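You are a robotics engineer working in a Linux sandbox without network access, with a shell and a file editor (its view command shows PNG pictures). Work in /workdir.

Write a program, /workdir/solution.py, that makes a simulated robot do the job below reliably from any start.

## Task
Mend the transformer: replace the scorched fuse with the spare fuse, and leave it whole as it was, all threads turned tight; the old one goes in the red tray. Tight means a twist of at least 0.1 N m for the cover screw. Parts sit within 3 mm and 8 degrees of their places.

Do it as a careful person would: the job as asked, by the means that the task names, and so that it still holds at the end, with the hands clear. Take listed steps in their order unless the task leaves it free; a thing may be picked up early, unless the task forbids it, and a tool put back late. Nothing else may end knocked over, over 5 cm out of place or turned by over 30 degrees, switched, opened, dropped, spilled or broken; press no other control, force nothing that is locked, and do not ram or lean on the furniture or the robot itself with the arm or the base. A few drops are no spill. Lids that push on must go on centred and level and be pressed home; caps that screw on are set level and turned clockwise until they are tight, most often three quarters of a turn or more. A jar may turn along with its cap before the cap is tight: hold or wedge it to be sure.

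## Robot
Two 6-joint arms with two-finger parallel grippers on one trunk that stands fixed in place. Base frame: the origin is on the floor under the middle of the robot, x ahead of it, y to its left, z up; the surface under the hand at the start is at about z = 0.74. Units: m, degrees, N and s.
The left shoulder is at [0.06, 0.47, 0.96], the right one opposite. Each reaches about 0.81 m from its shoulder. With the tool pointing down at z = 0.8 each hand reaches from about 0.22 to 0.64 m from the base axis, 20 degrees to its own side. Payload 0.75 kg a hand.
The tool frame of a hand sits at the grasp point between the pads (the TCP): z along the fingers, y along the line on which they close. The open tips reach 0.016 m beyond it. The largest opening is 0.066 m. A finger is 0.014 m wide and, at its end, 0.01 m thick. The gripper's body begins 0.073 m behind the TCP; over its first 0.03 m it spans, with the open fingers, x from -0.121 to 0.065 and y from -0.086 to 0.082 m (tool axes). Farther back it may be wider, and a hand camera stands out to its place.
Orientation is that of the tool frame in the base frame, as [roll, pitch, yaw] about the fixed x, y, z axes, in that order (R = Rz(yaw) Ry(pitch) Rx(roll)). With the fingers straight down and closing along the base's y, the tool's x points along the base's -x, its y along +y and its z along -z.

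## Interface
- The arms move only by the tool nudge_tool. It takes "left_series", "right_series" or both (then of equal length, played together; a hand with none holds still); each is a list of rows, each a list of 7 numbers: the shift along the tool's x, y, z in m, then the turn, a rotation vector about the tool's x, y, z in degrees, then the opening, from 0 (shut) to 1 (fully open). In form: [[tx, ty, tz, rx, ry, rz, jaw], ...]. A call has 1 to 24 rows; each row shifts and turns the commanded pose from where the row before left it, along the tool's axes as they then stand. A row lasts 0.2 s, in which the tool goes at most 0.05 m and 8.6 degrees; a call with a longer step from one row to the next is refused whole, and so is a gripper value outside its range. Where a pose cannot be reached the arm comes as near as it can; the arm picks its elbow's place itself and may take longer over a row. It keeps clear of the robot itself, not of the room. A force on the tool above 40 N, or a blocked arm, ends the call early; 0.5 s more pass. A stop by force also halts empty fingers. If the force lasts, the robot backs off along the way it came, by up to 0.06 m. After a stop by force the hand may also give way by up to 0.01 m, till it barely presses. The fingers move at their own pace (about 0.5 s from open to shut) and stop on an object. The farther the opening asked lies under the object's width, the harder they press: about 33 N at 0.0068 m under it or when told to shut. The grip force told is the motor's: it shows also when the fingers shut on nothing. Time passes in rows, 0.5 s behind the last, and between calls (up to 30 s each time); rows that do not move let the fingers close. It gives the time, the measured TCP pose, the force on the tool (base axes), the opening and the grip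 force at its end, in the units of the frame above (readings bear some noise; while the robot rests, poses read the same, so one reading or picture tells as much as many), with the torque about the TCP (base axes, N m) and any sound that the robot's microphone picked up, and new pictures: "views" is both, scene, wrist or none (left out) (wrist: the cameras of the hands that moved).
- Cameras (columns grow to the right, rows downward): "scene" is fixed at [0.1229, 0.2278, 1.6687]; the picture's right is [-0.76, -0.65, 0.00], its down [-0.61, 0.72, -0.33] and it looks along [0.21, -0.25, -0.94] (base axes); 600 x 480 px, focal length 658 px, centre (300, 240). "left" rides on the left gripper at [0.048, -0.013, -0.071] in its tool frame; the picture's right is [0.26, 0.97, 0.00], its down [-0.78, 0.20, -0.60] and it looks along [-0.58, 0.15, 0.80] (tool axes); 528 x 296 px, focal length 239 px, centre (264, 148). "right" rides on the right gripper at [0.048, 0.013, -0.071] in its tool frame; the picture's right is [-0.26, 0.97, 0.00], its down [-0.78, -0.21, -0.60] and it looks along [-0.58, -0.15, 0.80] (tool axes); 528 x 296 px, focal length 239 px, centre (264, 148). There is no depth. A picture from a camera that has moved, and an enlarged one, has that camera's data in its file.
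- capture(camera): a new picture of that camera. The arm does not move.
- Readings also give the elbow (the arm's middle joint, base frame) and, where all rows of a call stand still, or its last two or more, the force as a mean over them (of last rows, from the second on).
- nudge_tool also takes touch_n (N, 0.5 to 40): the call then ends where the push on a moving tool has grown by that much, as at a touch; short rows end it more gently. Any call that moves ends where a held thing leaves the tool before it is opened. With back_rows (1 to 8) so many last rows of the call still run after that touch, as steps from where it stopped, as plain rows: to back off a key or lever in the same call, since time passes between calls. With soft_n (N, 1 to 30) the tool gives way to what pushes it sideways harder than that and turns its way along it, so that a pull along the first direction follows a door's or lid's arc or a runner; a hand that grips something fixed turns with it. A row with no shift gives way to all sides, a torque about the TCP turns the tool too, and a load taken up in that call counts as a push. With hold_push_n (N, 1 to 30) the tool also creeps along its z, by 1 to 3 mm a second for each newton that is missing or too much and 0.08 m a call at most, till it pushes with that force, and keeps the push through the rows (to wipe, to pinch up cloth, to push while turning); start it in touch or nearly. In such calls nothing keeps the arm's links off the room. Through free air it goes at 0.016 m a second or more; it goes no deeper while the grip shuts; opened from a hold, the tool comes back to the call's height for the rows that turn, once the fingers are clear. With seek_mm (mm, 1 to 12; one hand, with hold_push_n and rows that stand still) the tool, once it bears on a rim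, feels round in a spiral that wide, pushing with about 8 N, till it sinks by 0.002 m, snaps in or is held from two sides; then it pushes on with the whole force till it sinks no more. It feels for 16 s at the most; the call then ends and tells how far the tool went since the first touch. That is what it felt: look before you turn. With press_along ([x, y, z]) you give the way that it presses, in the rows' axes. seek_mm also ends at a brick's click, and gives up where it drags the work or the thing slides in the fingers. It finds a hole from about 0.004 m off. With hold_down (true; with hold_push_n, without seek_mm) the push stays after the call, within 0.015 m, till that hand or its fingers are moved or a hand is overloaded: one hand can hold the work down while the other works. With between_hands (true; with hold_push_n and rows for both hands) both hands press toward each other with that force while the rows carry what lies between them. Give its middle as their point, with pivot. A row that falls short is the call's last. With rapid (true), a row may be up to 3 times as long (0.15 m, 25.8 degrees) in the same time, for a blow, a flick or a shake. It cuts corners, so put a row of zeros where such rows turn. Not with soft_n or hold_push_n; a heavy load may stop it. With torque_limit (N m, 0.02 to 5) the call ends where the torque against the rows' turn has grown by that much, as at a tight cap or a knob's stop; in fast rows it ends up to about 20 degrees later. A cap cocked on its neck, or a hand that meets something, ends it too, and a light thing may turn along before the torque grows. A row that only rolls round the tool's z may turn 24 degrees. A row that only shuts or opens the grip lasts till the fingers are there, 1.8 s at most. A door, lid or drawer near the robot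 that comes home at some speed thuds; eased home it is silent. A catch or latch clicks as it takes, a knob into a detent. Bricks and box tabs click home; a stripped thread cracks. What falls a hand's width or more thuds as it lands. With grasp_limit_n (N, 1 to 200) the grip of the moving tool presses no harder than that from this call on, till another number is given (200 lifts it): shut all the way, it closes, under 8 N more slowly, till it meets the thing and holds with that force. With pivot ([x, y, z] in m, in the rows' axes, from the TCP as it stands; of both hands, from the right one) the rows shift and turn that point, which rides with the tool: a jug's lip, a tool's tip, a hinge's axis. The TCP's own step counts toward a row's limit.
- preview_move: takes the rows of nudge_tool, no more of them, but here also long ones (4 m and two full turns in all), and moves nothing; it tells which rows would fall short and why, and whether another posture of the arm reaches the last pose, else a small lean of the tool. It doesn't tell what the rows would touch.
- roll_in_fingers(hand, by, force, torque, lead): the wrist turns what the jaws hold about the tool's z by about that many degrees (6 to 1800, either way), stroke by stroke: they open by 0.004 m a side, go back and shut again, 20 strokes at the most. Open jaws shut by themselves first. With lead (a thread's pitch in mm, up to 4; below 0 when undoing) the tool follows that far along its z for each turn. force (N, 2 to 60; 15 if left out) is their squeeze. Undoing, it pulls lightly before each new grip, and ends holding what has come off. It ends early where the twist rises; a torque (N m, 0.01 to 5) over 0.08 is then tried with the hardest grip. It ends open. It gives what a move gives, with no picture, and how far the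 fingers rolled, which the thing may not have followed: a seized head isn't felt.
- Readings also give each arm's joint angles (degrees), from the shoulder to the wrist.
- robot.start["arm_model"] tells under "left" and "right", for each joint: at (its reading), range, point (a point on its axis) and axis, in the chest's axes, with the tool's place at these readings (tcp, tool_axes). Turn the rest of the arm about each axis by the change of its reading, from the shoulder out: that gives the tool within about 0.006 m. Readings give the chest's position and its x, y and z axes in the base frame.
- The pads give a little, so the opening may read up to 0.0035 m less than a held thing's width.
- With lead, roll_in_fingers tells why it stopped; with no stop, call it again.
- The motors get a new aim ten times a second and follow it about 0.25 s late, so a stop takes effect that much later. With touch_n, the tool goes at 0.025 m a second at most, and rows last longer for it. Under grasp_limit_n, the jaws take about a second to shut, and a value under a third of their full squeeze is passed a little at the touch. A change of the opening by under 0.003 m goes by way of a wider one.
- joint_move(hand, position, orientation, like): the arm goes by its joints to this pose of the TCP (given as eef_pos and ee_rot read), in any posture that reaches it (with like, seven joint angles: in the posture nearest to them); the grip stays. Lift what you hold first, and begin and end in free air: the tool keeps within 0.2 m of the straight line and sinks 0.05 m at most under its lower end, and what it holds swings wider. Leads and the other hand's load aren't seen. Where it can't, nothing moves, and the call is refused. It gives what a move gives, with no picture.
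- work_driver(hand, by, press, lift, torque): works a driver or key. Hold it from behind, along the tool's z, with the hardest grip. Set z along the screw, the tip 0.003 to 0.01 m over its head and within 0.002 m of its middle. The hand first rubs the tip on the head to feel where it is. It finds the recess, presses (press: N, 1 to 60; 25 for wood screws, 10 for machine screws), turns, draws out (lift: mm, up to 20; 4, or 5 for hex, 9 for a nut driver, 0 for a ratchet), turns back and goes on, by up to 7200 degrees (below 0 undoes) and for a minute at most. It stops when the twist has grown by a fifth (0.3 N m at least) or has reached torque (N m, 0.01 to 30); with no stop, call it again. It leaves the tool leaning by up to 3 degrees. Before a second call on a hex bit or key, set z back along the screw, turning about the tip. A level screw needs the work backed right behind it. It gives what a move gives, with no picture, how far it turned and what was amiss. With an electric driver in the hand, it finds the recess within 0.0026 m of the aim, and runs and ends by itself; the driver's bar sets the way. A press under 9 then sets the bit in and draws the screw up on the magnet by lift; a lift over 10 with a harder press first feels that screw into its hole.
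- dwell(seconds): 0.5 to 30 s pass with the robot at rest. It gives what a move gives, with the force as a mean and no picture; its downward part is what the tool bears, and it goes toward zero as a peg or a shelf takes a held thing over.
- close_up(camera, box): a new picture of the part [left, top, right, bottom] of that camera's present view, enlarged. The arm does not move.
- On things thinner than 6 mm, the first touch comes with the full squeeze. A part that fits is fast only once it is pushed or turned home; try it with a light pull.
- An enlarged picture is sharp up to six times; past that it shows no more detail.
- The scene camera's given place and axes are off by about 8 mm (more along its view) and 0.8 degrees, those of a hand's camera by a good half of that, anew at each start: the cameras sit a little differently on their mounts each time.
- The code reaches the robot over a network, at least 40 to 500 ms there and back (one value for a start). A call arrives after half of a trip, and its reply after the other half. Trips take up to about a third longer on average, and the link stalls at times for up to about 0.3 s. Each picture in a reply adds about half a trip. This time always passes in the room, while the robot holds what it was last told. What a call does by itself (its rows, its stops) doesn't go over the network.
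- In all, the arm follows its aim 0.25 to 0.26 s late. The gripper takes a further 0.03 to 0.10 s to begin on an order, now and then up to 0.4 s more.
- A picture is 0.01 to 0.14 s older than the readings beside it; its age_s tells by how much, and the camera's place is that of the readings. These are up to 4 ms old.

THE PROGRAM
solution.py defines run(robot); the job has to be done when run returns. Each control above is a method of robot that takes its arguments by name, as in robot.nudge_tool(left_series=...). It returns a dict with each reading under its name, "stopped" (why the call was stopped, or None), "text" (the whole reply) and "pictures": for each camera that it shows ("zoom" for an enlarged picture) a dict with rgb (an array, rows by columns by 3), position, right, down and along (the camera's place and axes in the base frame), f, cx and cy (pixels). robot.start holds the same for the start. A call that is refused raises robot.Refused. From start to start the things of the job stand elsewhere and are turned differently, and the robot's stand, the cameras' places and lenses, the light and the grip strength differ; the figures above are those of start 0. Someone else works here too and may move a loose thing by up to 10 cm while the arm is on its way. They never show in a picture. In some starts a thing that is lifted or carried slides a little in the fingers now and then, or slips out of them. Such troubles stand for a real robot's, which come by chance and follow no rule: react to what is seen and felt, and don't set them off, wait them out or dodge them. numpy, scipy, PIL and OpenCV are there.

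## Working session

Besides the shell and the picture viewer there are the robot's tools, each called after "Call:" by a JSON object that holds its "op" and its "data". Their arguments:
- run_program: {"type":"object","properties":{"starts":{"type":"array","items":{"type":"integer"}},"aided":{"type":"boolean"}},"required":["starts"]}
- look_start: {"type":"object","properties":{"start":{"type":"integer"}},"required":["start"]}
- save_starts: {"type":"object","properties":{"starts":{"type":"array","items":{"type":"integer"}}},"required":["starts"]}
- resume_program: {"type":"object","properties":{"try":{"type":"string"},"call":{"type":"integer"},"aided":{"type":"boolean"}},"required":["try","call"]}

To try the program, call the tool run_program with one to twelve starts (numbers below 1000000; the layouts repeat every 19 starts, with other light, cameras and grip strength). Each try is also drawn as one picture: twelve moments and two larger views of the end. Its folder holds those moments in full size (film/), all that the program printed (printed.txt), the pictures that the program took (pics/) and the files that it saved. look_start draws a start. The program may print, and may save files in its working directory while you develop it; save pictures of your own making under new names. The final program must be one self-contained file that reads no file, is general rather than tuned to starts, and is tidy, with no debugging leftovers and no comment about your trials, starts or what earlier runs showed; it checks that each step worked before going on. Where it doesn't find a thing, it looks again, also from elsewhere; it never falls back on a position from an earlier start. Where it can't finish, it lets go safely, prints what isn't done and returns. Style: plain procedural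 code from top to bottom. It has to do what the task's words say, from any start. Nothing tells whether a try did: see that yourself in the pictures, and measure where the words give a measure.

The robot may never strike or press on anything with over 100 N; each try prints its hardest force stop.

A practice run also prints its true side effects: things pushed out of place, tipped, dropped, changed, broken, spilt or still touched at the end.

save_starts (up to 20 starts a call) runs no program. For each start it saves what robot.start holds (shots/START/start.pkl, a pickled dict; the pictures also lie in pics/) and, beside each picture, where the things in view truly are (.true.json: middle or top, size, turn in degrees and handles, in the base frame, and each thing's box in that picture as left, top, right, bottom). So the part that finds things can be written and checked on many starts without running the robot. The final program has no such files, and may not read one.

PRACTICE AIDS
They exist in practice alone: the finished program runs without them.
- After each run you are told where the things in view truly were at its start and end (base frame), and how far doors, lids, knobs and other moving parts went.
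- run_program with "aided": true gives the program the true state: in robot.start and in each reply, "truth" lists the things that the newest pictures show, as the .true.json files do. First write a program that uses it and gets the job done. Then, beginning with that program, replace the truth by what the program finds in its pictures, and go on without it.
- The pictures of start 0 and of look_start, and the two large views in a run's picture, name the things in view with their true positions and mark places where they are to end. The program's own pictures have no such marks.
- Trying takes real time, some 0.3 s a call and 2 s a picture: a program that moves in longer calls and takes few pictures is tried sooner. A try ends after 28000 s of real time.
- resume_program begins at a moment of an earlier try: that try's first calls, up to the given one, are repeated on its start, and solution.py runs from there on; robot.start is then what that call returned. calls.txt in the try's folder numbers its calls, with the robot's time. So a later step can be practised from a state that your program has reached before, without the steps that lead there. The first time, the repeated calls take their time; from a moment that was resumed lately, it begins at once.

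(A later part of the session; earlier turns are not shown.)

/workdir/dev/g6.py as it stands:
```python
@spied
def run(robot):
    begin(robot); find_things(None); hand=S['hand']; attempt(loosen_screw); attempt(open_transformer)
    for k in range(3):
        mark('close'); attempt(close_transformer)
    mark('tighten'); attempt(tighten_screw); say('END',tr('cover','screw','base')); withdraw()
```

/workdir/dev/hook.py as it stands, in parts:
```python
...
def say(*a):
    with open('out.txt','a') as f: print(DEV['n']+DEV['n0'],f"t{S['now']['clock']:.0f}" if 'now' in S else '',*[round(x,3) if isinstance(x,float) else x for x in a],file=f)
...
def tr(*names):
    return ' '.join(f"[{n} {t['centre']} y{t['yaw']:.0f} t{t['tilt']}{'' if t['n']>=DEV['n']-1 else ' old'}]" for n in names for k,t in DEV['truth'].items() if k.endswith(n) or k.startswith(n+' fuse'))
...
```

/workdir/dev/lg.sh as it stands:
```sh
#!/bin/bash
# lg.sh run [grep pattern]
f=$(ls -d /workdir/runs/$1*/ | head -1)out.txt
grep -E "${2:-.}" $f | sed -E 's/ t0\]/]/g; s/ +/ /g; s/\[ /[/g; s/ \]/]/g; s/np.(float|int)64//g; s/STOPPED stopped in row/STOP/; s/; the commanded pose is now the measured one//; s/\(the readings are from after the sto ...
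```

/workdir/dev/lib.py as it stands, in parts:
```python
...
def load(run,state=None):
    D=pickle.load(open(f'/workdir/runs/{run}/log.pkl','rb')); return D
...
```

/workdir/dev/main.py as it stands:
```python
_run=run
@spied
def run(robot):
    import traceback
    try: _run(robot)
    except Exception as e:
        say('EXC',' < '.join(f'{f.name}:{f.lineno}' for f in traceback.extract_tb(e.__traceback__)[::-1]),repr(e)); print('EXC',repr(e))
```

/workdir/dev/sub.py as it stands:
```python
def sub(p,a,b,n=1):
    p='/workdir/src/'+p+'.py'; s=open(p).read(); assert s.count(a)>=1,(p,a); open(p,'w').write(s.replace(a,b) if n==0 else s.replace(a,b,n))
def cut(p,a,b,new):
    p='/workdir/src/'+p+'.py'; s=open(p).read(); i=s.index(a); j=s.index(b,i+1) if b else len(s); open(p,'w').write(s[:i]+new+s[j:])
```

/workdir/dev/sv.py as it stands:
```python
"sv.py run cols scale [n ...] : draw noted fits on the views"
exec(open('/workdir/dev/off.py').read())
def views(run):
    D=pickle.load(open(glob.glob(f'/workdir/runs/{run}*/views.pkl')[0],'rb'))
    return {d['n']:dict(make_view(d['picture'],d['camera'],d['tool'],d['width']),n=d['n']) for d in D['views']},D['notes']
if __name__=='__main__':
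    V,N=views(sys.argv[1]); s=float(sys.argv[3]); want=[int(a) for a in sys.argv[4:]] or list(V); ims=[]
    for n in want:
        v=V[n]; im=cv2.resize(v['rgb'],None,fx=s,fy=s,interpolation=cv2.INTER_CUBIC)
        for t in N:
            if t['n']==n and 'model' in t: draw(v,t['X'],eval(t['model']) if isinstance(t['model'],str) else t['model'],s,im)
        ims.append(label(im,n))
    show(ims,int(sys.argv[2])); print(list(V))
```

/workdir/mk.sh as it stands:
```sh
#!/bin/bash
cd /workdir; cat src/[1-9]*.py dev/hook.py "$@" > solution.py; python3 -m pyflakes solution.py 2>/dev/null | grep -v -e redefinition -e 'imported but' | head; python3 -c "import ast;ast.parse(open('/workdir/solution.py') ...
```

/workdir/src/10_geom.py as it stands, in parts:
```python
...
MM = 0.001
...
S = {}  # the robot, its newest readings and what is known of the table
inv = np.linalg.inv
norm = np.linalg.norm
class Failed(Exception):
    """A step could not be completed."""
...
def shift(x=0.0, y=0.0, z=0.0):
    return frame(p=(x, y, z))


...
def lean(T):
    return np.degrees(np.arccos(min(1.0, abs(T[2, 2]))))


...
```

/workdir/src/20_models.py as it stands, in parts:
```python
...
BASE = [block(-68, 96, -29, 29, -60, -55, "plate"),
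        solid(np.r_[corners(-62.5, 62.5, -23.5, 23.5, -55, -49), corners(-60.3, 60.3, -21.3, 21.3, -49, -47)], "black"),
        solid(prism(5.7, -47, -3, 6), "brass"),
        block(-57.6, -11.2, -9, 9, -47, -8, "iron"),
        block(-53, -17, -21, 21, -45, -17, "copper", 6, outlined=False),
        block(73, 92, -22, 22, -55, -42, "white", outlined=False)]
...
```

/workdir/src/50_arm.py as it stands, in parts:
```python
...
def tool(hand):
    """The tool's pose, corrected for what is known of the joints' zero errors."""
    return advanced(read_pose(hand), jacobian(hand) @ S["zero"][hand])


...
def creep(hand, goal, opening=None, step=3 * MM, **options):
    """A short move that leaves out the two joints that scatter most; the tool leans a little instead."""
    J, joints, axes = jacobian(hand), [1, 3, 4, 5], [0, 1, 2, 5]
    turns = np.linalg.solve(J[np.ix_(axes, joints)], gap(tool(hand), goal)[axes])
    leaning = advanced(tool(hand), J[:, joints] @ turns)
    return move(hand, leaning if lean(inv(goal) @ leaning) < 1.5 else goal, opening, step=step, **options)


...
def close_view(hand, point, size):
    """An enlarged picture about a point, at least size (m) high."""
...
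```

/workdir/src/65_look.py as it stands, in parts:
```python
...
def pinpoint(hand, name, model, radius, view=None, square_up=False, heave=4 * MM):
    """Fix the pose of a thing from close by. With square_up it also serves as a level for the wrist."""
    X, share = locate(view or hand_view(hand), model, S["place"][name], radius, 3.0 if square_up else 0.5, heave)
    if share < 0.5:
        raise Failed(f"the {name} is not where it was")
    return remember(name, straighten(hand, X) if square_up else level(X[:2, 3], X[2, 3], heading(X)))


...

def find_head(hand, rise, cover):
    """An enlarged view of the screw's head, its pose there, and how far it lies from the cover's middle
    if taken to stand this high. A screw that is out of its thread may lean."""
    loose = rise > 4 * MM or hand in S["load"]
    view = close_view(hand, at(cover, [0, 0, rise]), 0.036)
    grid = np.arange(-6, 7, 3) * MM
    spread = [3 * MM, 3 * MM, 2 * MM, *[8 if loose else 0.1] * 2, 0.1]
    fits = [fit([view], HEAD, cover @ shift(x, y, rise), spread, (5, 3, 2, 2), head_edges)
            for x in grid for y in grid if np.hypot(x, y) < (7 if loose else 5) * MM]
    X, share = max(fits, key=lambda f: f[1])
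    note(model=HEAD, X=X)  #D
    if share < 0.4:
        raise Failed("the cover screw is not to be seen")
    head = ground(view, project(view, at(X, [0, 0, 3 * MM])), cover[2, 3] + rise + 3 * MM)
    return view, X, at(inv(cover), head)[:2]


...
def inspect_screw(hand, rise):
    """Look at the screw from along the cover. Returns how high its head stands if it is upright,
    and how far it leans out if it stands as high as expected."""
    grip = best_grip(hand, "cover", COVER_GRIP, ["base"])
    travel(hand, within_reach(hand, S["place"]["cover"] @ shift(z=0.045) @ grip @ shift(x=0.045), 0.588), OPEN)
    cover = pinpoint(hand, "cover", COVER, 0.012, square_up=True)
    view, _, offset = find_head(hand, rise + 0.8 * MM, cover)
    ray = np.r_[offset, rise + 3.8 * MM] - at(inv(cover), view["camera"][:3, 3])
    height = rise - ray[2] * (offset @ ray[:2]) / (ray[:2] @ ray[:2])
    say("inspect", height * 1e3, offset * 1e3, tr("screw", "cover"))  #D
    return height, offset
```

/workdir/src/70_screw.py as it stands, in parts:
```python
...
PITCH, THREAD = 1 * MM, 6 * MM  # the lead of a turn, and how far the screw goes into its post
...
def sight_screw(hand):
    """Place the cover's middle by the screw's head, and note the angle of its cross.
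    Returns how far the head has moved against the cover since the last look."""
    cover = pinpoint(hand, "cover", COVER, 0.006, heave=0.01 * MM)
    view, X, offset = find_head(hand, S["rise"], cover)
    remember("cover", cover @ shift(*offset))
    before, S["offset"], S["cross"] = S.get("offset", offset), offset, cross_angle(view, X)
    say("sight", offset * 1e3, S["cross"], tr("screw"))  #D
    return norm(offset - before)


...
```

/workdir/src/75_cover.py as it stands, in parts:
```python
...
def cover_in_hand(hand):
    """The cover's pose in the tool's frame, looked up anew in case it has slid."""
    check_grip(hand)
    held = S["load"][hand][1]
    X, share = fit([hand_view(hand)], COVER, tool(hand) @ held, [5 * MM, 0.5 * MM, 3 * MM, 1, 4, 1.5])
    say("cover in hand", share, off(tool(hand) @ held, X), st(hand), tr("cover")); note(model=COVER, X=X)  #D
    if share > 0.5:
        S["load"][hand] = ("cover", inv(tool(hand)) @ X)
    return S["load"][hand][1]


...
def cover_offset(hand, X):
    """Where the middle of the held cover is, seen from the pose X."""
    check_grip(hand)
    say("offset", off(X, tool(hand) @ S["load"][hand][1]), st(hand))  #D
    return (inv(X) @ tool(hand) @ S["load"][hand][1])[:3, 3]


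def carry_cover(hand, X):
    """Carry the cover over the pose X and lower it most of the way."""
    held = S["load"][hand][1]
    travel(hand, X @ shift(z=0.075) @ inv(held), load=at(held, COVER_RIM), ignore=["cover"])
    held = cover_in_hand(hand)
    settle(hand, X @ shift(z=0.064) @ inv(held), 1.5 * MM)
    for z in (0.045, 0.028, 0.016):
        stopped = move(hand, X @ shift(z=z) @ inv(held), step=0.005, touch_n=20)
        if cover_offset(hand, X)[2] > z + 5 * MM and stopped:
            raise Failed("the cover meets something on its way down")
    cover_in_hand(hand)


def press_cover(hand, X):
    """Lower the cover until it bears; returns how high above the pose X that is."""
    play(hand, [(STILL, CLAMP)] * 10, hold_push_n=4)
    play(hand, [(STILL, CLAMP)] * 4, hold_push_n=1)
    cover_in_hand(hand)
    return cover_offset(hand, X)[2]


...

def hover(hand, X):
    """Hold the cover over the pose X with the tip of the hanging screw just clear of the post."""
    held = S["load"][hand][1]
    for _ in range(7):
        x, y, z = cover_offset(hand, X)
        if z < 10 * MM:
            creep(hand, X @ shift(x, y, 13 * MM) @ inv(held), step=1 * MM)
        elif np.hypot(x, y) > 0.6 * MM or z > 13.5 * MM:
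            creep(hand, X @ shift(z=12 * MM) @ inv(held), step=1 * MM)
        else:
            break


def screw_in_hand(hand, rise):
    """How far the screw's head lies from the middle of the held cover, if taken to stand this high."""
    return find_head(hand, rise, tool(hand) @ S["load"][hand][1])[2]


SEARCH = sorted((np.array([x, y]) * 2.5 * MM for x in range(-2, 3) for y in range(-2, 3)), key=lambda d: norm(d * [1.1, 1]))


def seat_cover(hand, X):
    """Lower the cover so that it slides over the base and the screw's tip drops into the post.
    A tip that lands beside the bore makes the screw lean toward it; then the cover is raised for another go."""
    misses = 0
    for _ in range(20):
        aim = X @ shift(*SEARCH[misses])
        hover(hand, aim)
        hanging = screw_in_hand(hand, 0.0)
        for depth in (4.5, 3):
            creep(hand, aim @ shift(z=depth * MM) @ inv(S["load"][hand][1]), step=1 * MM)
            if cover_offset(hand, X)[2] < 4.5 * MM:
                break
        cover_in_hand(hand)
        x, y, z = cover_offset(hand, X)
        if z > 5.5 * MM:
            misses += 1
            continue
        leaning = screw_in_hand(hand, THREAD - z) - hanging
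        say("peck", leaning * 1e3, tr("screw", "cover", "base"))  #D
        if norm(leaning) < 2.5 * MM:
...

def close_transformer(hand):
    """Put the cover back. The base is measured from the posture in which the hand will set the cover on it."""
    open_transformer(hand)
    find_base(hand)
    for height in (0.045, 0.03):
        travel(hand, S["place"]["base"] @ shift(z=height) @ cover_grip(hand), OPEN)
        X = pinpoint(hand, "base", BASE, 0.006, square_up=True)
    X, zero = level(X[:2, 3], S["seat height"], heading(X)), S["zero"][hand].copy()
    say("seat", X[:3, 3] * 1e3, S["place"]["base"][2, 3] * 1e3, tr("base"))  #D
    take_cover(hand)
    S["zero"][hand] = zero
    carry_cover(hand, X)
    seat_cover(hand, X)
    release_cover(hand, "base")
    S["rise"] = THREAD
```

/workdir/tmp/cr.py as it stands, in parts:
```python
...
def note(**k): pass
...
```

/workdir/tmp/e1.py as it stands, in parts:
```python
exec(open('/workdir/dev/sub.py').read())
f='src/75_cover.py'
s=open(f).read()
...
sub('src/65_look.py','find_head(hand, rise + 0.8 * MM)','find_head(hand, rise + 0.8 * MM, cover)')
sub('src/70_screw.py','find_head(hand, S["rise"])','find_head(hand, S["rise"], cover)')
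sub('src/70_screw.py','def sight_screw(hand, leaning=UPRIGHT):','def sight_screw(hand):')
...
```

```bash
cd /workdir && cat > tmp/e2.py <<'EOF'
exec(open('/workdir/dev/sub.py').read())
sub('75_cover','[5 * MM, 0.5 * MM, 3 * MM, 1, 4, 1.5]','[0.3 * MM, 0.5 * MM, 3 * MM, 1, 5, 1.5]')
sub('75_cover','for z in (0.045, 0.028, 0.016):','for z in (0.045, 0.03, 0.018):')
cut('75_cover','def hover(','def close_transformer','''def hover(hand, X):
    """Hold the cover over the pose X, with the tip of the hanging screw just clear of the post."""
    for _ in range(8):
        x, y, z = cover_offset(hand, X)
        goal = X @ shift(z=np.clip(z - 0.5 * MM, 11 * MM, max(12 * MM, z - 3 * MM))) @ inv(S["load"][hand][1])
        if z < 9.8 * MM:
            creep(hand, shift(z=16 * MM - z) @ tool(hand), step=1.5 * MM)
        elif np.hypot(x, y) > 0.7 * MM or z > 13.5 * MM or lean(inv(goal) @ tool(hand)) > 1.5:
            creep(hand, goal, step=1 * MM)
        else:
            break


def screw_in_hand(hand, rise):
    """How far the screw's head lies from the middle of the held cover, if taken to stand this high."""
    return find_head(hand, tool(hand) @ S["load"][hand][1], rise, rise > 0)[2]


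def seat_cover(hand, X):
    """Lower the cover so that it slides over the base and the screw's tip drops into the post. If the cover
    hangs on an edge, or the tip lands beside the bore and the screw leans, raise it for another go."""
    for nudge in ((0, 0), (0, 0), (0, 1), (0, -1), (1, 0), (-1, 0)):
        aim = X @ shift(*np.array(nudge) * MM)
        if cover_offset(hand, X)[2] < 9.8 * MM:
            creep(hand, shift(z=17 * MM - cover_offset(hand, X)[2]) @ tool(hand), step=1.5 * MM)
        hanging = screw_in_hand(hand, 0.0)
        say("hanging", hanging * 1e3)  #D
        hover(hand, aim @ shift(*-hanging))
        for _ in range(2):
            if cover_offset(hand, X)[2] > 4.8 * MM:
                creep(hand, aim @ shift(z=3.5 * MM) @ inv(S["load"][hand][1]), step=1 * MM)
        if lean(tool(hand) @ cover_in_hand(hand)) > 2.2 or cover_offset(hand, X)[2] > 5.5 * MM:
            say("hung", tr("screw", "cover", "base"))  #D
            continue
        leaning = screw_in_hand(hand, THREAD - cover_offset(hand, X)[2])
        say("peck", leaning * 1e3, tr("screw", "cover", "base"))  #D
        if norm(leaning) < 3 * MM and abs(press_cover(hand, X)) < 2.5 * MM:
            leaning = screw_in_hand(hand, THREAD)
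            say("down", leaning * 1e3, tr("screw", "cover", "base"))  #D
            if norm(leaning) < 3 * MM:
                return
    raise Failed("the cover does not go down over the base with its screw in the post")


''')
sub('75_cover','''    for height in (0.045, 0.03):
''','''    for height in (0.045, 0.018):
''')
sub('75_cover','''    say("seat", X''','''    close_view(hand, X[:3, 3], 0.04); note(model=BASE, X=X)  #D
    say("seat", X''')
sub('65_look','def find_head(hand, rise, cover):','def find_head(hand, cover, rise, loose):')
sub('65_look','''    loose = rise > 4 * MM or hand in S["load"]
''','')
sub('65_look','A screw that is out of its thread may lean.','A loose screw, out of its thread, may lean.')
sub('65_look','*[8 if loose else 0.1] * 2','*[12 if loose else 0.1] * 2')
sub('65_look','find_head(hand, rise + 0.8 * MM, cover)','find_head(hand, cover, rise + 0.8 * MM, rise > 4 * MM)')
sub('70_screw','find_head(hand, S["rise"], cover)','find_head(hand, cover, S["rise"], S["rise"] > 4 * MM)')
sub('65_look','''    if share < 0.5:
        raise Failed(f"the {name} is not where it was")''','''    if share < (0.5 if radius > 0.006 else 0.3):
        raise Failed(f"the {name} is not where it was")''')
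EOF
python3 tmp/e2.py && ./mk.sh dev/g6.py; dev/lg.sh 037_start4 | sed -n '/MARK tighten/,$p' | grep -E 'stroke|lag|inspect|TROUBLE|END' | cut -c1-170 | tail -14; cat > dev/pk.sh <<'EOF'
#!/bin/bash
for r in "$@"; do echo == $r; /workdir/dev/lg.sh $r . 400| sed -n '/MARK close/,/MARK tighten/p' | grep -E 'offset|peck|down|hung|hanging|TROUBLE|MARK close' | sed -E 's/ F=.*//; s/ t[0-9]+ / /; s/\[(screw|cover) \[[^]]*, ([^]]*)\] y-?[0-9]+/[\1 \2/g; s/\[base \[([^,]*), ([^,]*),.*/b \1 \2/' | awk '/offset/{ if (match($0,/\[[^]]*\]/)) { split(substr($0,RSTART+1,RLENGTH-2),a," "); s=sprintf("(%s %s %s)",a[1],a[2],a[3]); if (a[3]<14 && s!=last) printf "%s",s; last=s; next}} /hanging/{printf "%s ",$0; next} {print " " $0}' | grep . | cut -c1-330; done
EOF
chmod +x dev/pk.sh
```

```text
520 t749 stroke True 81.976 F=[3.6, 6.4, 5.2] Tz=0.0 w=9.7 [screw [.333, -.073, .796] y143] [base [.326, -.085, .768] y-119]
523 t751 lag .976 rise .459 
527 t760 stroke True 44.392 F=[.9, 1.4, 12.0] Tz=0.12 w=9.7 [screw [.333, -.072, .796] y100] [base [.326, -.085, .768] y-119]
530 t762 lag 5.392 rise .336 
534 t774 stroke True 77.772 F=[-1.2, -3.1, -.1] Tz=-.02 w=9.6 [screw [.333, -.072, .796] y24] [base [.327, -.084, .768] y-119]
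537 t776 lag .228 rise .12 
541 t784 stroke True 44.102 F=[-1.2, -2.1, 7.3] Tz=0.12 w=9.6 [screw [.333, -.072, .796] y-20] [base [.327, -.084, .768] y-119]
544 t786 lag .898 rise .0 
548 t795 stroke True 33.406 F=[-1.4, -1.6, .5] Tz=-.07 w=9.6 [screw [.334, -.071, .796] y-54] [base [.327, -.083, .768] y-119]
551 t797 lag .406 rise .0 
558 t810 stroke True 44.318 F=[-2.8, -5.6, 9.4] Tz=0.18 w=9.4 [screw [.334, -.07, .796] y-54] [base [.327, -.082, .768] y-119]
561 t812 lag 41.318 rise .0 
564 t818 inspect -2.124 [1.7 -.47] [screw [.334, -.07, .796] y-54] [cover [.335, -.07, .772] y-119]
564 t818 END [cover [.335, -.07, .772] y-119] [screw [.334, -.07, .796] y-54] [base [.327, -.082, .768] y-119]
```

```bash
cd /workdir && ./mk.sh dev/main.py
```

```text
(no output)
```

Call:
{"op": "run_program", "data": {"starts": [38,39,41,43,44,45], "aided": true}}

```text
start 38: the program ran to its end; ended at 752 s after 512 calls; force stops 0; side effects: none; picture: runs/038_start38/film.png
truly, at the start (base frame, m): transformer base middle [0.259, -0.012, 0.768], turned -103.0 degrees; blue transformer cover middle [0.262, 0.002, 0.772], turned -103.0 degrees; cover screw middle [0.262, 0.002, 0.796], turned -103.0 degrees; red tray top [0.369, -0.012, 0.744], turned 95.0 degrees; orange screwdriver middle [0.416, -0.214, 0.85], turned -70.0 degrees; wooden tool stand middle [0.414, -0.21, 0.773], turned -65.0 degrees; wooden fuse rest middle [0.214, 0.198, 0.751], turned -86.0 degrees; red tray middle [0.369, -0.012, 0.752], turned 95.0 degrees; transformer leaflet middle [0.616, 0.048, 0.873], turned -91.0 degrees
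truly, at the end (base frame, m): transformer base middle [0.254, 0.0, 0.768], turned -108.0 degrees; blue transformer cover middle [0.258, 0.013, 0.772], turned -108.0 degrees; cover screw middle [0.258, 0.013, 0.796], turned -164.0 degrees; scorched fuse middle [0.373, -0.017, 0.749], turned -59.0 degrees; red tray top [0.369, -0.012, 0.744], turned 95.0 degrees; orange screwdriver middle [0.416, -0.214, 0.85], turned -70.0 degrees; wooden fuse rest middle [0.215, 0.198, 0.751], turned -86.0 degrees; wooden tool stand middle [0.414, -0.21, 0.773], turned -65.0 degrees
fit_spare: the spare fuse did not snap in
fit_spare: the spare fuse did not snap in

start 39: the program ran to its end; ended at 499 s after 346 calls; force stops 0; side effects: trafo cover is still touched; picture: runs/038_start39/film.png
truly, at the start (base frame, m): transformer base middle [0.313, -0.034, 0.768], turned -12.0 degrees; blue transformer cover middle [0.299, -0.031, 0.772], turned -12.0 degrees; spare fuse middle [0.318, 0.114, 0.764], turned -97.0 degrees; cover screw middle [0.299, -0.031, 0.796], turned -12.0 degrees; red tray top [0.44, 0.13, 0.744], turned -90.0 degrees; orange screwdriver middle [0.471, -0.287, 0.85], turned -90.0 degrees; wooden tool stand middle [0.471, -0.282, 0.773], turned -84.0 degrees; wooden fuse rest middle [0.317, 0.096, 0.751], turned -97.0 degrees; red tray middle [0.44, 0.13, 0.752], turned -90.0 degrees; transformer leaflet middle [0.701, -0.036, 0.873], turned -82.0 degrees
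truly, at the end (base frame, m): transformer base middle [0.312, -0.037, 0.768], turned -15.0 degrees; blue transformer cover middle [0.302, -0.144, 0.787], turned -11.0 degrees; spare fuse middle [0.335, -0.043, 0.772], turned 165.0 degrees; cover screw middle [0.311, -0.144, 0.809], turned 129.0 degrees; scorched fuse middle [0.433, 0.117, 0.749], turned 62.0 degrees; red tray top [0.44, 0.13, 0.744], turned -90.0 degrees; wooden tool stand middle [0.471, -0.282, 0.773], turned -84.0 degrees; orange screwdriver middle [0.471, -0.287, 0.85], turned -90.0 degrees; wooden fuse rest middle [0.318, 0.097, 0.751], turned -97.0 degrees; red tray middle [0.44, 0.13, 0.752], turned -90.0 degrees; transformer leaflet middle [0.701, -0.036, 0.873], turned -82.0 degrees
close_transformer: the cover screw is not to be seen
close_transformer: the cover cannot be put down
close_transformer: the cover cannot be put down
close_transformer: the cover cannot be put down
Not done: put the cover back; tighten the cover screw
withdraw: the cover cannot be put down

start 41: the program ran to its end; ended at 297 s after 182 calls; force stops 0; side effects: trafo cover is still touched; picture: runs/038_start41/film.png
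truly, at the start (base frame, m): transformer base middle [0.349, -0.131, 0.768], turned -126.0 degrees; blue transformer cover middle [0.357, -0.12, 0.772], turned -126.0 degrees; spare fuse middle [0.291, 0.144, 0.764], turned -82.0 degrees; cover screw middle [0.357, -0.12, 0.796], turned -126.0 degrees; red tray top [0.392, 0.099, 0.744], turned -173.0 degrees; orange screwdriver middle [0.461, -0.312, 0.85], turned -128.0 degrees; wooden tool stand middle [0.465, -0.307, 0.773], turned -122.0 degrees; wooden fuse rest middle [0.294, 0.127, 0.751], turned -82.0 degrees; red tray middle [0.392, 0.099, 0.752], turned -173.0 degrees; transformer leaflet middle [0.66, -0.127, 0.873], turned -97.0 degrees
truly, at the end (base frame, m): transformer base middle [0.3, -0.323, 0.768], turned -111.0 degrees; blue transformer cover middle [0.305, -0.31, 0.778], turned -111.0 degrees; spare fuse middle [0.291, 0.144, 0.764], turned -82.0 degrees; cover screw middle [0.305, -0.31, 0.802], turned -133.0 degrees; red tray top [0.392, 0.099, 0.744], turned -173.0 degrees; wooden tool stand middle [0.465, -0.307, 0.773], turned -122.0 degrees; orange screwdriver middle [0.461, -0.312, 0.85], turned -128.0 degrees; transformer leaflet middle [0.66, -0.127, 0.873], turned -97.0 degrees; wooden fuse rest middle [0.294, 0.127, 0.751], turned -82.0 degrees; red tray middle [0.392, 0.099, 0.752], turned -173.0 degrees; cream cord switch middle [0.47, 0.6, 0.748], turned -20.0 degrees
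open_transformer: the cover cannot be put down
open_transformer: the cover cannot be put down
open_transformer: the cover cannot be put down
open_transformer: the cover cannot be put down
Not done: take the cover off; put the scorched fuse in the tray; fit the spare fuse; put the cover back; tighten the cover screw
withdraw: the cover cannot be put down

start 43: the program ran to its end; ended at 1178 s after 747 calls; force stops 0; side effects: none; picture: runs/038_start43/film.png
truly, at the start (base frame, m): transformer base middle [0.529, -0.142, 0.768], turned -79.0 degrees; blue transformer cover middle [0.526, -0.128, 0.772], turned -79.0 degrees; spare fuse middle [0.369, 0.029, 0.764], turned -69.0 degrees; cover screw middle [0.526, -0.128, 0.796], turned -79.0 degrees; red tray top [0.54, 0.08, 0.744], turned -90.0 degrees; orange screwdriver middle [0.43, -0.324, 0.85], turned -134.0 degrees; wooden fuse rest middle [0.376, 0.013, 0.751], turned -69.0 degrees; wooden tool stand middle [0.433, -0.32, 0.773], turned -128.0 degrees; red tray middle [0.54, 0.08, 0.752], turned -90.0 degrees
truly, at the end (base frame, m): transformer base middle [0.52, -0.148, 0.768], turned -89.0 degrees; blue transformer cover middle [0.52, -0.135, 0.772], turned -89.0 degrees; cover screw middle [0.52, -0.134, 0.796], turned -22.0 degrees; scorched fuse middle [0.547, 0.083, 0.749], turned -37.0 degrees; red tray top [0.54, 0.08, 0.744], turned -90.0 degrees; orange screwdriver middle [0.43, -0.324, 0.85], turned -134.0 degrees; wooden tool stand middle [0.433, -0.32, 0.773], turned -128.0 degrees
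loosen_screw: cannot get a good look at the cover
loosen_screw: cannot get a good look at the cover
fit_spare: the spare fuse did not snap in
fit_spare: the spare fuse did not snap in
fit_spare: the spare fuse did not snap in

start 44: the program ran to its end; ended at 787 s after 532 calls; force stops 0; side effects: none; picture: runs/038_start44/film.png
truly, at the start (base frame, m): transformer base middle [0.356, -0.281, 0.768], turned -75.0 degrees; blue transformer cover middle [0.353, -0.268, 0.772], turned -75.0 degrees; spare fuse middle [0.402, 0.047, 0.764], turned -105.0 degrees; cover screw middle [0.353, -0.268, 0.796], turned -75.0 degrees; red tray top [0.451, -0.096, 0.744], turned -19.0 degrees; wooden fuse rest middle [0.398, 0.03, 0.751], turned -105.0 degrees; red tray middle [0.451, -0.096, 0.752], turned -19.0 degrees; orange screwdriver middle [0.506, -0.328, 0.85], turned -71.0 degrees; wooden tool stand middle [0.504, -0.323, 0.773], turned -65.0 degrees
truly, at the end (base frame, m): transformer base middle [0.354, -0.281, 0.768], turned -81.0 degrees; blue transformer cover middle [0.352, -0.268, 0.772], turned -81.0 degrees; spare fuse middle [0.357, -0.305, 0.772], turned -81.0 degrees; cover screw middle [0.352, -0.268, 0.796], turned 88.0 degrees; scorched fuse middle [0.451, -0.095, 0.749], turned -137.0 degrees; red tray top [0.451, -0.096, 0.744], turned -19.0 degrees; orange screwdriver middle [0.506, -0.328, 0.85], turned -71.0 degrees; wooden tool stand middle [0.504, -0.323, 0.773], turned -65.0 degrees; brown mailer right inner wall middle [0.395, 0.581, 0.741], turned to 0.0 degrees (shut 90.0, open 0.0); brown mailer right wall top middle [0.395, 0.62, 0.741], turned to 0.0 degrees (shut 90.0, open 0.0); cream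 cord switch middle [0.52, 0.5, 0.748], turned -20.0 degrees; brown mailer right front ear middle [0.298, 0.672, 0.741], turned to -0.0 degrees (shut 90.0, open 0.0); red tray middle [0.451, -0.096, 0.752], turned -19.0 degrees
truly, parts that move: brown mailer right inner wall turns from 90 (shut) to 0 (open) degrees: 0 at the start, 0 to 0 on the way, 0 at the end; brown mailer right wall top turns from 90 (shut) to 0 (open) degrees: 0 at the start, 0 to 0 on the way, 0 at the end; brown mailer right front ear turns from 90 (shut) to 0 (open) degrees: -0 at the start, -0 to -0 on the way, -0 at the end

start 45: the program ran to its end; ended at 942 s after 496 calls; force stops 0; side effects: none; picture: runs/038_start45/film.png
truly, at the start (base frame, m): transformer base middle [0.514, -0.155, 0.768], turned -154.0 degrees; blue transformer cover middle [0.526, -0.149, 0.772], turned -154.0 degrees; spare fuse middle [0.437, 0.012, 0.764], turned -83.0 degrees; cover screw middle [0.526, -0.149, 0.796], turned -154.0 degrees; scorched fuse middle [0.493, -0.165, 0.772], turned -154.0 degrees; red tray top [0.54, 0.03, 0.744], turned -90.0 degrees; wooden fuse rest middle [0.44, -0.005, 0.751], turned -83.0 degrees; orange screwdriver middle [0.41, -0.33, 0.85], turned -101.0 degrees; red tray middle [0.54, 0.03, 0.752], turned -90.0 degrees; wooden tool stand middle [0.411, -0.325, 0.773], turned -95.0 degrees
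truly, at the end (base frame, m): transformer base middle [0.502, -0.142, 0.768], turned -163.0 degrees; blue transformer cover middle [0.515, -0.139, 0.772], turned -163.0 degrees; spare fuse middle [0.48, -0.149, 0.772], turned -163.0 degrees; cover screw middle [0.515, -0.138, 0.796], turned -75.0 degrees; scorched fuse middle [0.537, 0.035, 0.749], turned -133.0 degrees; red tray top [0.54, 0.03, 0.744], turned -90.0 degrees; orange screwdriver middle [0.41, -0.33, 0.85], turned -101.0 degrees; wooden tool stand middle [0.411, -0.325, 0.773], turned -95.0 degrees
fit_spare: the spare is not where it was
fit_spare: the spare fuse did not snap in
```

```bash
cd /workdir && dev/lg.sh 038_start41 | sed -n '/MARK loosen/,/TROUBLE/p' | grep -E 'stroke|lag|inspect|cover in hand|feel' | sed -E 's/F=\[[^]]*\] //; s/\[base.*//' | paste -sd' ' | sed -E 's/ [0-9]+ t[0-9]+ lag/ lag/g; s/ ([0-9]+) t[0-9]+ /\n\1 /g' | cut -c1-150; dev/pk.sh 038_start39; dev/lg.sh 038_start39 | sed -n '/MARK close/,$p' | grep -E 'in hand|TROUBLE' | cut -c1-200 | head -12
```

```text
20 t35 inspect .491 [.45 -.14] [screw [.357, -.12, .796] y-126] [cover [.357, -.12, .772] y-126]
20 stroke range ((0.069), (-120), (120))
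27 feel 1.744 Tz=0.03 w=26.3 
34 stroke True -239.24 Tz=0.0 w=9.2 [screw [.358, -.119, .797] y103]  lag 8.24 rise .665 
43 stroke True -239.559 Tz=-.04 w=9.7 [screw [.358, -.119, .797] y-26]  lag 11.559 rise 1.33 
52 stroke True -239.319 Tz=-.03 w=9.6 [screw [.358, -.119, .798] y-147]  lag .681 rise 1.995 
61 stroke True -239.349 Tz=-.12 w=9.7 [screw [.358, -.119, .799] y94]  lag 3.651 rise 2.66 
71 stroke True -239.146 Tz=-.06 w=9.5 [screw [.357, -.12, .799] y-28]  lag 5.146 rise 3.324 
80 stroke True -239.845 Tz=0.03 w=9.7 [screw [.357, -.12, .8] y-149]  lag 3.155 rise 3.99 
88 stroke True -239.77 Tz=-.09 w=9.5 [screw [.356, -.121, .801] y92]  lag .23 rise 4.656 
96 stroke True -239.245 Tz=-.09 w=9.6 [screw [.356, -.121, .801] y-28]  lag .755 rise 5.321 
104 stroke True -240.068 Tz=0.0 w=9.8 [screw [.355, -.121, .802] y-149]  lag 3.068 rise 6.0 TIPPED
110 inspect 6.623 [.61 .1] [screw [.355, -.121, .802] y-148] [cover [.356, -.121, .772] y-127]
121 cover in hand .965 [-. .3 .2 .2 .1 .2] Tz=-.07 w=53.9 [cover [.355, -.121, .773] y-126]
124 cover in hand .956 [-.1 . . . -.1 .1] Tz=0.06 w=53.9 [cover [.352, -.126, .829] y-126 t2]
126 cover in hand .991 [-. -.1 .1 .2 .1 -.] Tz=-.04 w=53.9 [cover [.312, -.309, .837] y-113 t2]
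131 cover in hand .991 [-. . . . -. -.] Tz=0.1 w=53.9 [cover [.306, -.311, .784] y-112]
134 cover in hand .982 [-. . -. -. -. .] Tz=-.02 w=53.9 [cover [.306, -.311, .777] y-112]
== 038_start39
 263 MARK close_transformer
 294 TROUBLE close_transformer the cover screw is not to be seen [cover .804 t20] b .315 -.037
 307 TROUBLE close_transformer the cover cannot be put down [cover .788 t20] b .312 -.037
 320 TROUBLE close_transformer the cover cannot be put down [cover .788 t19] b .312 -.037
 333 TROUBLE close_transformer the cover cannot be put down [cover .788 t19] b .312 -.037
283 t394 cover in hand .272 [-. -. -. .1 .1 -.1] F=[2.9, 2.4, 6.2] Tz=-.02 w=53.7 [cover [.309, -.132, .767] y-12]
286 t398 cover in hand .281 [. -. -.2 .1 -. -.2] F=[-1.0, .1, -8.2] Tz=-.03 w=53.7 [cover [.309, -.131, .831] y-12]
288 t400 cover in hand .272 [-. . -. .1 .1 -.1] F=[-5.5, -8.9, -.1] Tz=0.07 w=53.7 [cover [.302, -.032, .846] y-15]
293 t406 cover in hand .026 [-. -. 2.4 -.1 .6 .5] F=[5.3, 1.0, 19.3] Tz=0.05 w=53.7 [cover [.312, -.03, .804] y-14 t20]
294 t406 TROUBLE close_transformer the cover screw is not to be seen [cover [.312, -.03, .804] y-14 t20] [base [.315, -.037, .768] y-14] [screw [.321, -.032, .826] y126 t20] [spare [.338, -.043, .772]
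297 t416 cover in hand .026 [-. -. 2.2 -.1 .9 .4] F=[2.1, 1.7, 3.0] Tz=0.01 w=53.7 [cover [.292, -.139, .847] y-10 t21]
304 t425 cover in hand .052 [-. -. 1.8 -.1 1.8 .6] F=[.9, .9, 4.6] Tz=-.06 w=53.7 [cover [.303, -.145, .789] y-11 t20]
307 t429 cover in hand .061 [. -. 1.7 -.1 1.4 .7] F=[.5, 1.3, 3.7] Tz=-.05 w=53.7 [cover [.303, -.145, .788] y-11 t20]
307 t429 TROUBLE close_transformer the cover cannot be put down [cover [.303, -.145, .788] y-11 t20] [base [.312, -.037, .768] y-15] [screw [.313, -.145, .81] y129 t20] [spare [.335, -.043, .772] y165
310 t440 cover in hand .043 [-. -. 2. -.1 .8 .4] F=[1.2, -.4, -8.4] Tz=0.06 w=53.7 [cover [.302, -.145, .846] y-11 t20]
317 t448 cover in hand .061 [-. -. 1.9 -. 1.6 .4] F=[1.6, 1.6, 3.5] Tz=0.02 w=53.7 [cover [.303, -.145, .79] y-11 t20]
320 t452 cover in hand .069 [. . 1.7 -. 1.4 .6] F=[1.4, 2.0, 3.6] Tz=-.05 w=53.7 [cover [.302, -.145, .788] y-11 t19]
```

```bash
cd /workdir && for r in 38 43 44 45; do echo == $r; dev/lg.sh 038_start$r ' press |above|seated|TROUBLE|gripped spare' 300 | sed -E 's/ Tz=[^ ]*//; s/\[base.*//; s/\[cover .*//; s/ t[0-9]+ / /' | grep -v 'press [28] ' | cut -c1-160; done
```

```text
== 38
208 gripped spare [spare [.214, .217, .765] y-86 t30]
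220 above [.3 .9 .6 -.3 -. -.2] F=[5.6, -15.0, -5.2] w=8.6 [spare [.252, -.039, .782] y-102 t32] 
228 press 20 [.9 .3 -1. -1.2 5.3 .4] F=[-4.6, 11.5, 22.3] w=9.2 [spare [.252, -.038, .775] y-103 t32] 
229 TROUBLE fit_spare the spare fuse did not snap in 
253 gripped spare [spare [.387, .116, .747] y-17 t10]
263 above [.1 -.2 -.6 -.1 .2 -.4] F=[.0, -3.1, -3.9] w=8.8 [spare [.248, -.032, .783] y-105 t13] 
271 press 20 [-3.7 2.5 -1.9 -1.8 4.9 1.] F=[-6.1, 9.3, 22.2] w=8.9 [spare [.25, -.036, .776] y-107 t21] 
272 TROUBLE fit_spare the spare fuse did not snap in 
299 gripped spare [spare [.394, .121, .747] y-17 t22]
311 above [1.5 -.6 2.4 .3 .7 -.1] F=[-5.1, 14.9, .8] w=8.8 [spare [.246, -.014, .782] y-107 t25] 
319 press 20 [-9.1 2.8 4.1 . -7.1 -.9] F=[-2.1, 6.6, 21.4] w=8.8 [spare [.247, -.023, .772] y-106 t22] 
325 seated .582 [-.4 -.4 2.5 . 3.3 .1] [spare [.247, -.023, .772] y-106 t23] 
== 43
71 TROUBLE loosen_screw cannot get a good look at the cover 
127 TROUBLE loosen_screw cannot get a good look at the cover 
404 gripped spare [spare [.37, .03, .765] y-70 t18]
415 above [.3 1.3 1.6 -.3 .1 -.2] F=[1.3, 2.2, -5.7] w=8.5 [spare [.534, -.17, .782] y-79 t18] 
423 press 20 [-6.8 -13.9 14.9 1.6 -8.3 -.1] F=[-17.2, -12.4, 21.2] w=8.6 [spare [.547, -.162, .758] y-79 t18] 
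424 TROUBLE fit_spare the spare fuse did not snap in 
450 gripped spare [spare [.349, -.223, .746] y-138 t20]
460 above [1.4 -.2 3.4 -.1 .1 .1] F=[14.9, 8.0, -3.9] w=8.6 [spare [.527, -.157, .783] y-82 t33] 
468 press 20 [7.3 -12.1 11.8 2.4 7.1 .2] F=[-14.3, -10.2, 22.3] w=8.7 [spare [.539, -.159, .762] y-82 t32] 
469 TROUBLE fit_spare the spare fuse did not snap in 
496 gripped spare [spare [.35, -.217, .746] y-139 t26]
506 above [-.5 -.9 -1.4 -.2 .1 .3] F=[-8.2, -7.1, 5.6] w=8.6 [spare [.518, -.166, .781] y-87 t26] 
514 press 20 [-5.5 -2.4 -3. -.9 -7.4 -.2] F=[-8.5, -7.2, 22.2] w=8.6 [spare [.519, -.161, .777] y-87 t31] 
515 TROUBLE fit_spare the spare fuse did not snap in 
541 gripped spare [spare [.355, -.219, .746] y-138 t27]
553 above [.1 1.4 3.2 -.2 -. -.1] F=[14.5, 11.1, -4.7] w=8.9 [spare [.517, -.179, .779] y-87 t27] 
561 press 20 [-6.7 -6.3 -1.2 1.1 -8.2 -.3] F=[-17.1, -13.6, 19.8] w=8.9 [spare [.523, -.171, .772] y-86 t29] 
567 seated .648 [1.7 -.5 1.3 . -1.7 -1.5] [spare [.52, -.171, .772] y-88 t29] 
== 44
246 gripped spare [spare [.403, .047, .765] y-105 t22]
270 gripped spare [spare [.331, -.079, .746] y-127 t27]
279 above [-.6 .3 1. -.3 . -.2] F=[-.2, .2, 3.4] w=8.4 [spare [.361, -.306, .783] y-76 t28] 
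287 press 20 [.1 -.7 2.5 .5 7. -.7] F=[-9.3, 1.9, 20.6] w=8.4 [spare [.361, -.306, .772] y-76 t28] 
293 seated .581 [1.5 -.1 1.1 . -1.1 -1.4] [spare [.361, -.308, .772] y-76 t28] 
== 45
202 gripped spare [spare [.439, .012, .764] y-83 t8]
221 TROUBLE fit_spare the spare is not where it was 
242 gripped spare [spare [.365, -.122, .745] y-88 t5]
252 above [.5 -.4 -1.1 .2 -. .1] F=[6.0, 3.3, -6.1] w=8.9 [spare [.488, -.165, .785] y-155 t9] 
260 press 20 [1.2 .8 11.1 -.5 5.8 .6] F=[-12.2, -8.5, 20.8] w=8.9 [spare [.485, -.165, .77] y-156 t39] 
261 TROUBLE fit_spare the spare fuse did not snap in 
290 gripped spare [spare [.333, -.074, .746] y-125 t34]
300 above [-.1 -.1 1. -.2 .1 .3] F=[8.8, 6.8, -5.0] w=9.0 [spare [.473, -.173, .783] y-154 t34] 
308 press 20 [-15.6 2.5 2.4 -.1 -9.3 -.] F=[-8.7, -7.1, 21.4] w=9.0 [spare [.483, -.166, .772] y-154 t31] 
314 seated .673 [.5 -.2 1.7 . -1.7 -.8] [spare [.482, -.166, .772] y-154 t31] 
```

```bash
cd /workdir && dev/lg.sh 038_start39 | awk '$1>=272 && $1<=293' | grep -v travel| cut -c1-120; dev/lg.sh 038_start43 | awk '$1>=14 && $1<=45' | grep recogn | cut -c1-120; python3 dev/sv.py 038_start39 3 0.65 277 279 281 283 288 293 >/dev/null; cp tmp/v.png tmp/v1.png; python3 - <<'EOF'
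import pickle
D=pickle.load(open('/workdir/runs/038_start43/views.pkl','rb')); print([v['n'] for v in D['views']][:30])
EOF
```

```text
272 t386 locate .861 [.2 .2 -.1 .1 .1 .1]
273 t386 seat [305.71 -38.04 799.74] 799.783 [base [.315, -.037, .768] y-14]
275 t388 recognise cover [(0.95), (0.48), (0.09)] [.31 -.14 .8]
277 t390 locate 1.0 [-.8 2.6 -.7 -.2 -.2 .]
279 t392 locate 1.0 [-.2 .4 . -. .1 -.1]
281 t393 locate .992 [.1 . -. -. -. .]
283 t394 cover in hand .272 [-. -. -. .1 .1 -.1] F=[2.9, 2.4, 6.2] Tz=-.02 w=53.7 [cover [.309, -.132, .767] y-12]
286 t398 cover in hand .281 [. -. -.2 .1 -. -.2] F=[-1.0, .1, -8.2] Tz=-.03 w=53.7 [cover [.309, -.131, .831] y-12]
288 t400 cover in hand .272 [-. . -. .1 .1 -.1] F=[-5.5, -8.9, -.1] Tz=0.07 w=53.7 [cover [.302, -.032, .846] y-15]
290 t402 offset [-.4 5.8 48.9 1. .1 .1] F=[.7, 1.9, 2.6] Tz=0.05 w=53.7 
291 t404 offset [-.1 3.6 39.4 1. -.2 .2] F=[.6, .7, 13.0] Tz=0.02 w=53.7 
292 t406 offset [16.9 2.6 27.7 1.8 -.8 -1.3] F=[5.3, 1.0, 19.3] Tz=0.05 w=53.7 
293 t406 cover in hand .026 [-. -. 2.4 -.1 .6 .5] F=[5.3, 1.0, 19.3] Tz=0.05 w=53.7 [cover [.312, -.03, .804] y-14 t20]
293 t406 offset [16.9 2.6 27.7 1.8 -.8 -1.3] F=[5.3, 1.0, 19.3] Tz=0.05 w=53.7 
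15 t25 recognise cover [(0.99), (0.95), (0.23), (0.09)] [.55 -.11 .81]
15 t25 recognise tray [(0.93), (0.8), (0.0)] [.56 .07 .74]
15 t25 recognise rest [(0.79), (0.71), (0.22), (0.11), (0.06), (0.01)] [.38 .03 .75]
15 t25 recognise stand [(0.9), (0.71), (0.65), (0.1), (0.08), (0.07)] [.45 -.32 .79]
17 t33 recognise cover [(0.18)] [.53 -.1 .8]
29 t54 recognise cover [(0.99), (0.94), (0.23), (0.11)] [.55 -.11 .81]
31 t58 recognise cover [(0.18)] [.53 -.1 .79]
43 t78 recognise cover [(0.97), (0.94), (0.22), (0.13)] [.55 -.11 .81]
45 t83 recognise cover [(0.19)] [.53 -.1 .8]
[5, 9, 9, 14, 14, 17, 19, 23, 23, 28, 28, 31, 33, 37, 37, 42, 42, 45, 47, 51, 51, 56, 56, 59, 61, 65, 65, 70, 70, 73]
```

View /workdir/tmp/v1.png

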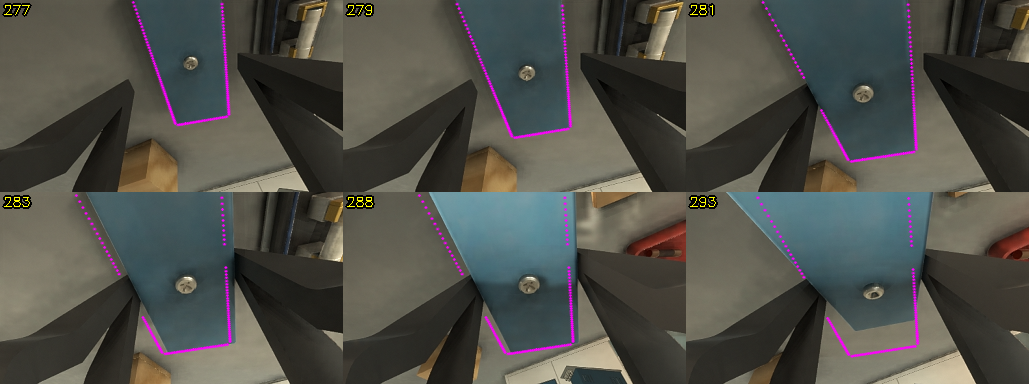

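```bash
cd /workdir && python3 dev/sv.py 038_start43 3 0.65 17 416 417 419 421 423 >/dev/null; for r in 43 38 45; do dev/lg.sh 038_start$r ' press |above' 300 | sed -E 's/ Tz=[^ ]*//; s/ t[0-9]+ / /; s/ w=[0-9.]*//; s/\[spare //; s/\[base / b/; s/, .768\]//; s/press //' | head -$([ $r = 43 ] && echo 15 || echo 10) | cut -c1-150; done
```

```text
415 above [.3 1.3 1.6 -.3 .1 -.2] F=[1.3, 2.2, -5.7] [.534, -.17, .782] y-79 t18]  b[.529, -.144 y-79]
417 8 [.2 -9.4 -6.1 2.1 -1.1 .3] F=[-5.0, -3.2, 8.2] [.544, -.167, .779] y-79 t19]  b[.529, -.144 y-79]
419 2 [-2.8 -12.8 7.4 1.6 -.7 .8] F=[-6.2, -6.9, 2.7] [.547, -.165, .766] y-80 t19]  b[.529, -.144 y-79]
421 8 [-6.8 -13.5 14.7 1.5 -8.2 .] F=[3.8, 2.2, 12.1] [.546, -.163, .758] y-79 t18]  b[.529, -.144 y-79]
423 20 [-6.8 -13.9 14.9 1.6 -8.3 -.1] F=[-17.2, -12.4, 21.2] [.547, -.162, .758] y-79 t18]  b[.529, -.144 y-79]
460 above [1.4 -.2 3.4 -.1 .1 .1] F=[14.9, 8.0, -3.9] [.527, -.157, .783] y-82 t33]  b[.525, -.146 y-82]
462 8 [-1.4 -7.4 -4.3 1.5 -.5 .] F=[-9.4, -8.6, 11.4] [.534, -.154, .78] y-81 t35]  b[.525, -.146 y-82]
464 2 [6.1 -11.4 -. 2.4 -1.1 .2] F=[7.7, 4.1, 4.8] [.539, -.16, .774] y-81 t36]  b[.525, -.146 y-82]
466 8 [7.7 -11.2 11.4 2.4 7. .4] F=[-9.8, -7.1, 12.1] [.539, -.16, .762] y-82 t32]  b[.524, -.147 y-82]
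468 20 [7.3 -12.1 11.8 2.4 7.1 .2] F=[-14.3, -10.2, 22.3] [.539, -.159, .762] y-82 t32]  b[.524, -.147 y-82]
506 above [-.5 -.9 -1.4 -.2 .1 .3] F=[-8.2, -7.1, 5.6] [.518, -.166, .781] y-87 t26]  b[.516, -.151 y-87]
508 8 [.9 -1.1 -6.4 -.4 .1 -.] F=[-.6, -.4, 9.3] [.518, -.166, .778] y-87 t26]  b[.516, -.151 y-87]
510 2 [-2.6 -2.6 -7.2 -.9 .6 .6] F=[-11.2, -12.1, 5.7] [.52, -.163, .778] y-88 t25]  b[.516, -.151 y-87]
512 8 [-5.3 -1.8 -3.4 -1.1 -7.3 -.] F=[4.8, 1.5, 11.9] [.518, -.161, .777] y-87 t30]  b[.516, -.151 y-87]
514 20 [-5.5 -2.4 -3. -.9 -7.4 -.2] F=[-8.5, -7.2, 22.2] [.519, -.161, .777] y-87 t31]  b[.516, -.151 y-87]
220 above [.3 .9 .6 -.3 -. -.2] F=[5.6, -15.0, -5.2] [.252, -.039, .782] y-102 t32]  b[.257, -.012 y-103]
222 8 [-5.5 4.8 -5.6 -1.3 -1.3 -.2] F=[-2.2, 7.3, 13.1] [.255, -.045, .778] y-103 t33]  b[.257, -.012 y-103]
224 2 [-2.7 .3 -4. -1.5 -2.5 .4] F=[3.9, -14.2, 7.0] [.251, -.04, .776] y-103 t34]  b[.257, -.012 y-103]
226 8 [.9 . -2.7 -1.1 5.3 .5] F=[-4.8, 8.4, 10.2] [.251, -.038, .775] y-103 t33]  b[.257, -.012 y-103]
228 20 [.9 .3 -1. -1.2 5.3 .4] F=[-4.6, 11.5, 22.3] [.252, -.038, .775] y-103 t32]  b[.257, -.012 y-103]
263 above [.1 -.2 -.6 -.1 .2 -.4] F=[.0, -3.1, -3.9] [.248, -.032, .783] y-105 t13]  b[.255, -.006 y-106]
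265 8 [-5.9 4. -6.4 -1.2 -1.1 -.2] F=[-5.0, 15.1, 12.9] [.251, -.038, .779] y-106 t14]  b[.255, -.006 y-106]
267 2 [-5.4 4. -7.3 -1.9 -2.9 -.1] F=[5.2, -17.3, 6.0] [.251, -.037, .78] y-106 t16]  b[.255, -.006 y-106]
269 8 [-3.9 2.6 -5.1 -1.8 4.8 .9] F=[-3.8, 5.4, 8.7] [.25, -.036, .778] y-106 t12]  b[.255, -.006 y-106]
271 20 [-3.7 2.5 -1.9 -1.8 4.9 1.] F=[-6.1, 9.3, 22.2] [.25, -.036, .776] y-107 t21]  b[.255, -.006 y-106]
252 above [.5 -.4 -1.1 .2 -. .1] F=[6.0, 3.3, -6.1] [.488, -.165, .785] y-155 t9]  b[.499, -.159 y-155]
254 8 [-3.3 1.7 -5.6 -.1 -.5 .3] F=[-17.1, -11.4, 11.1] [.49, -.162, .779] y-155 t9]  b[.5, -.159 y-155]
256 2 [.4 1.8 -3.2 -.4 -1.9 .3] F=[8.7, 5.2, 6.0] [.487, -.164, .777] y-155 t11]  b[.5, -.159 y-155]
258 8 [2.5 1.4 1.1 -.4 5.7 .4] F=[-10.0, -9.1, 9.7] [.486, -.164, .775] y-155 t18]  b[.5, -.159 y-155]
260 20 [1.2 .8 11.1 -.5 5.8 .6] F=[-12.2, -8.5, 20.8] [.485, -.165, .77] y-156 t39]  b[.5, -.159 y-155]
300 above [-.1 -.1 1. -.2 .1 .3] F=[8.8, 6.8, -5.0] [.473, -.173, .783] y-154 t34]  b[.494, -.162 y-154]
302 8 [-2. .6 -2.4 -.2 -1.6 .1] F=[-.8, -.2, 9.7] [.474, -.172, .775] y-154 t34]  b[.494, -.162 y-154]
304 2 [-9.4 1.6 -3. .1 -.5 .1] F=[-17.2, -11.6, 3.4] [.481, -.167, .774] y-154 t35]  b[.501, -.157 y-154]
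306 8 [-12.5 2.2 .3 . -8.4 -.] F=[-1.6, -1.0, 13.5] heard: snap [.482, -.166, .772] y-154 t33]  b[.502, -.157 y-154]
308 20 [-15.6 2.5 2.4 -.1 -9.3 -.] F=[-8.7, -7.1, 21.4] [.483, -.166, .772] y-154 t31]  b[.502, -.156 y-154]Traceback (most recent call last):
  File "/workdir/dev/sv.py", line 9, in <module>
    v=V[n]; im=cv2.resize(v['rgb'],None,fx=s,fy=s,interpolation=cv2.INTER_CUBIC)
      ~^^^
KeyError: 416
```

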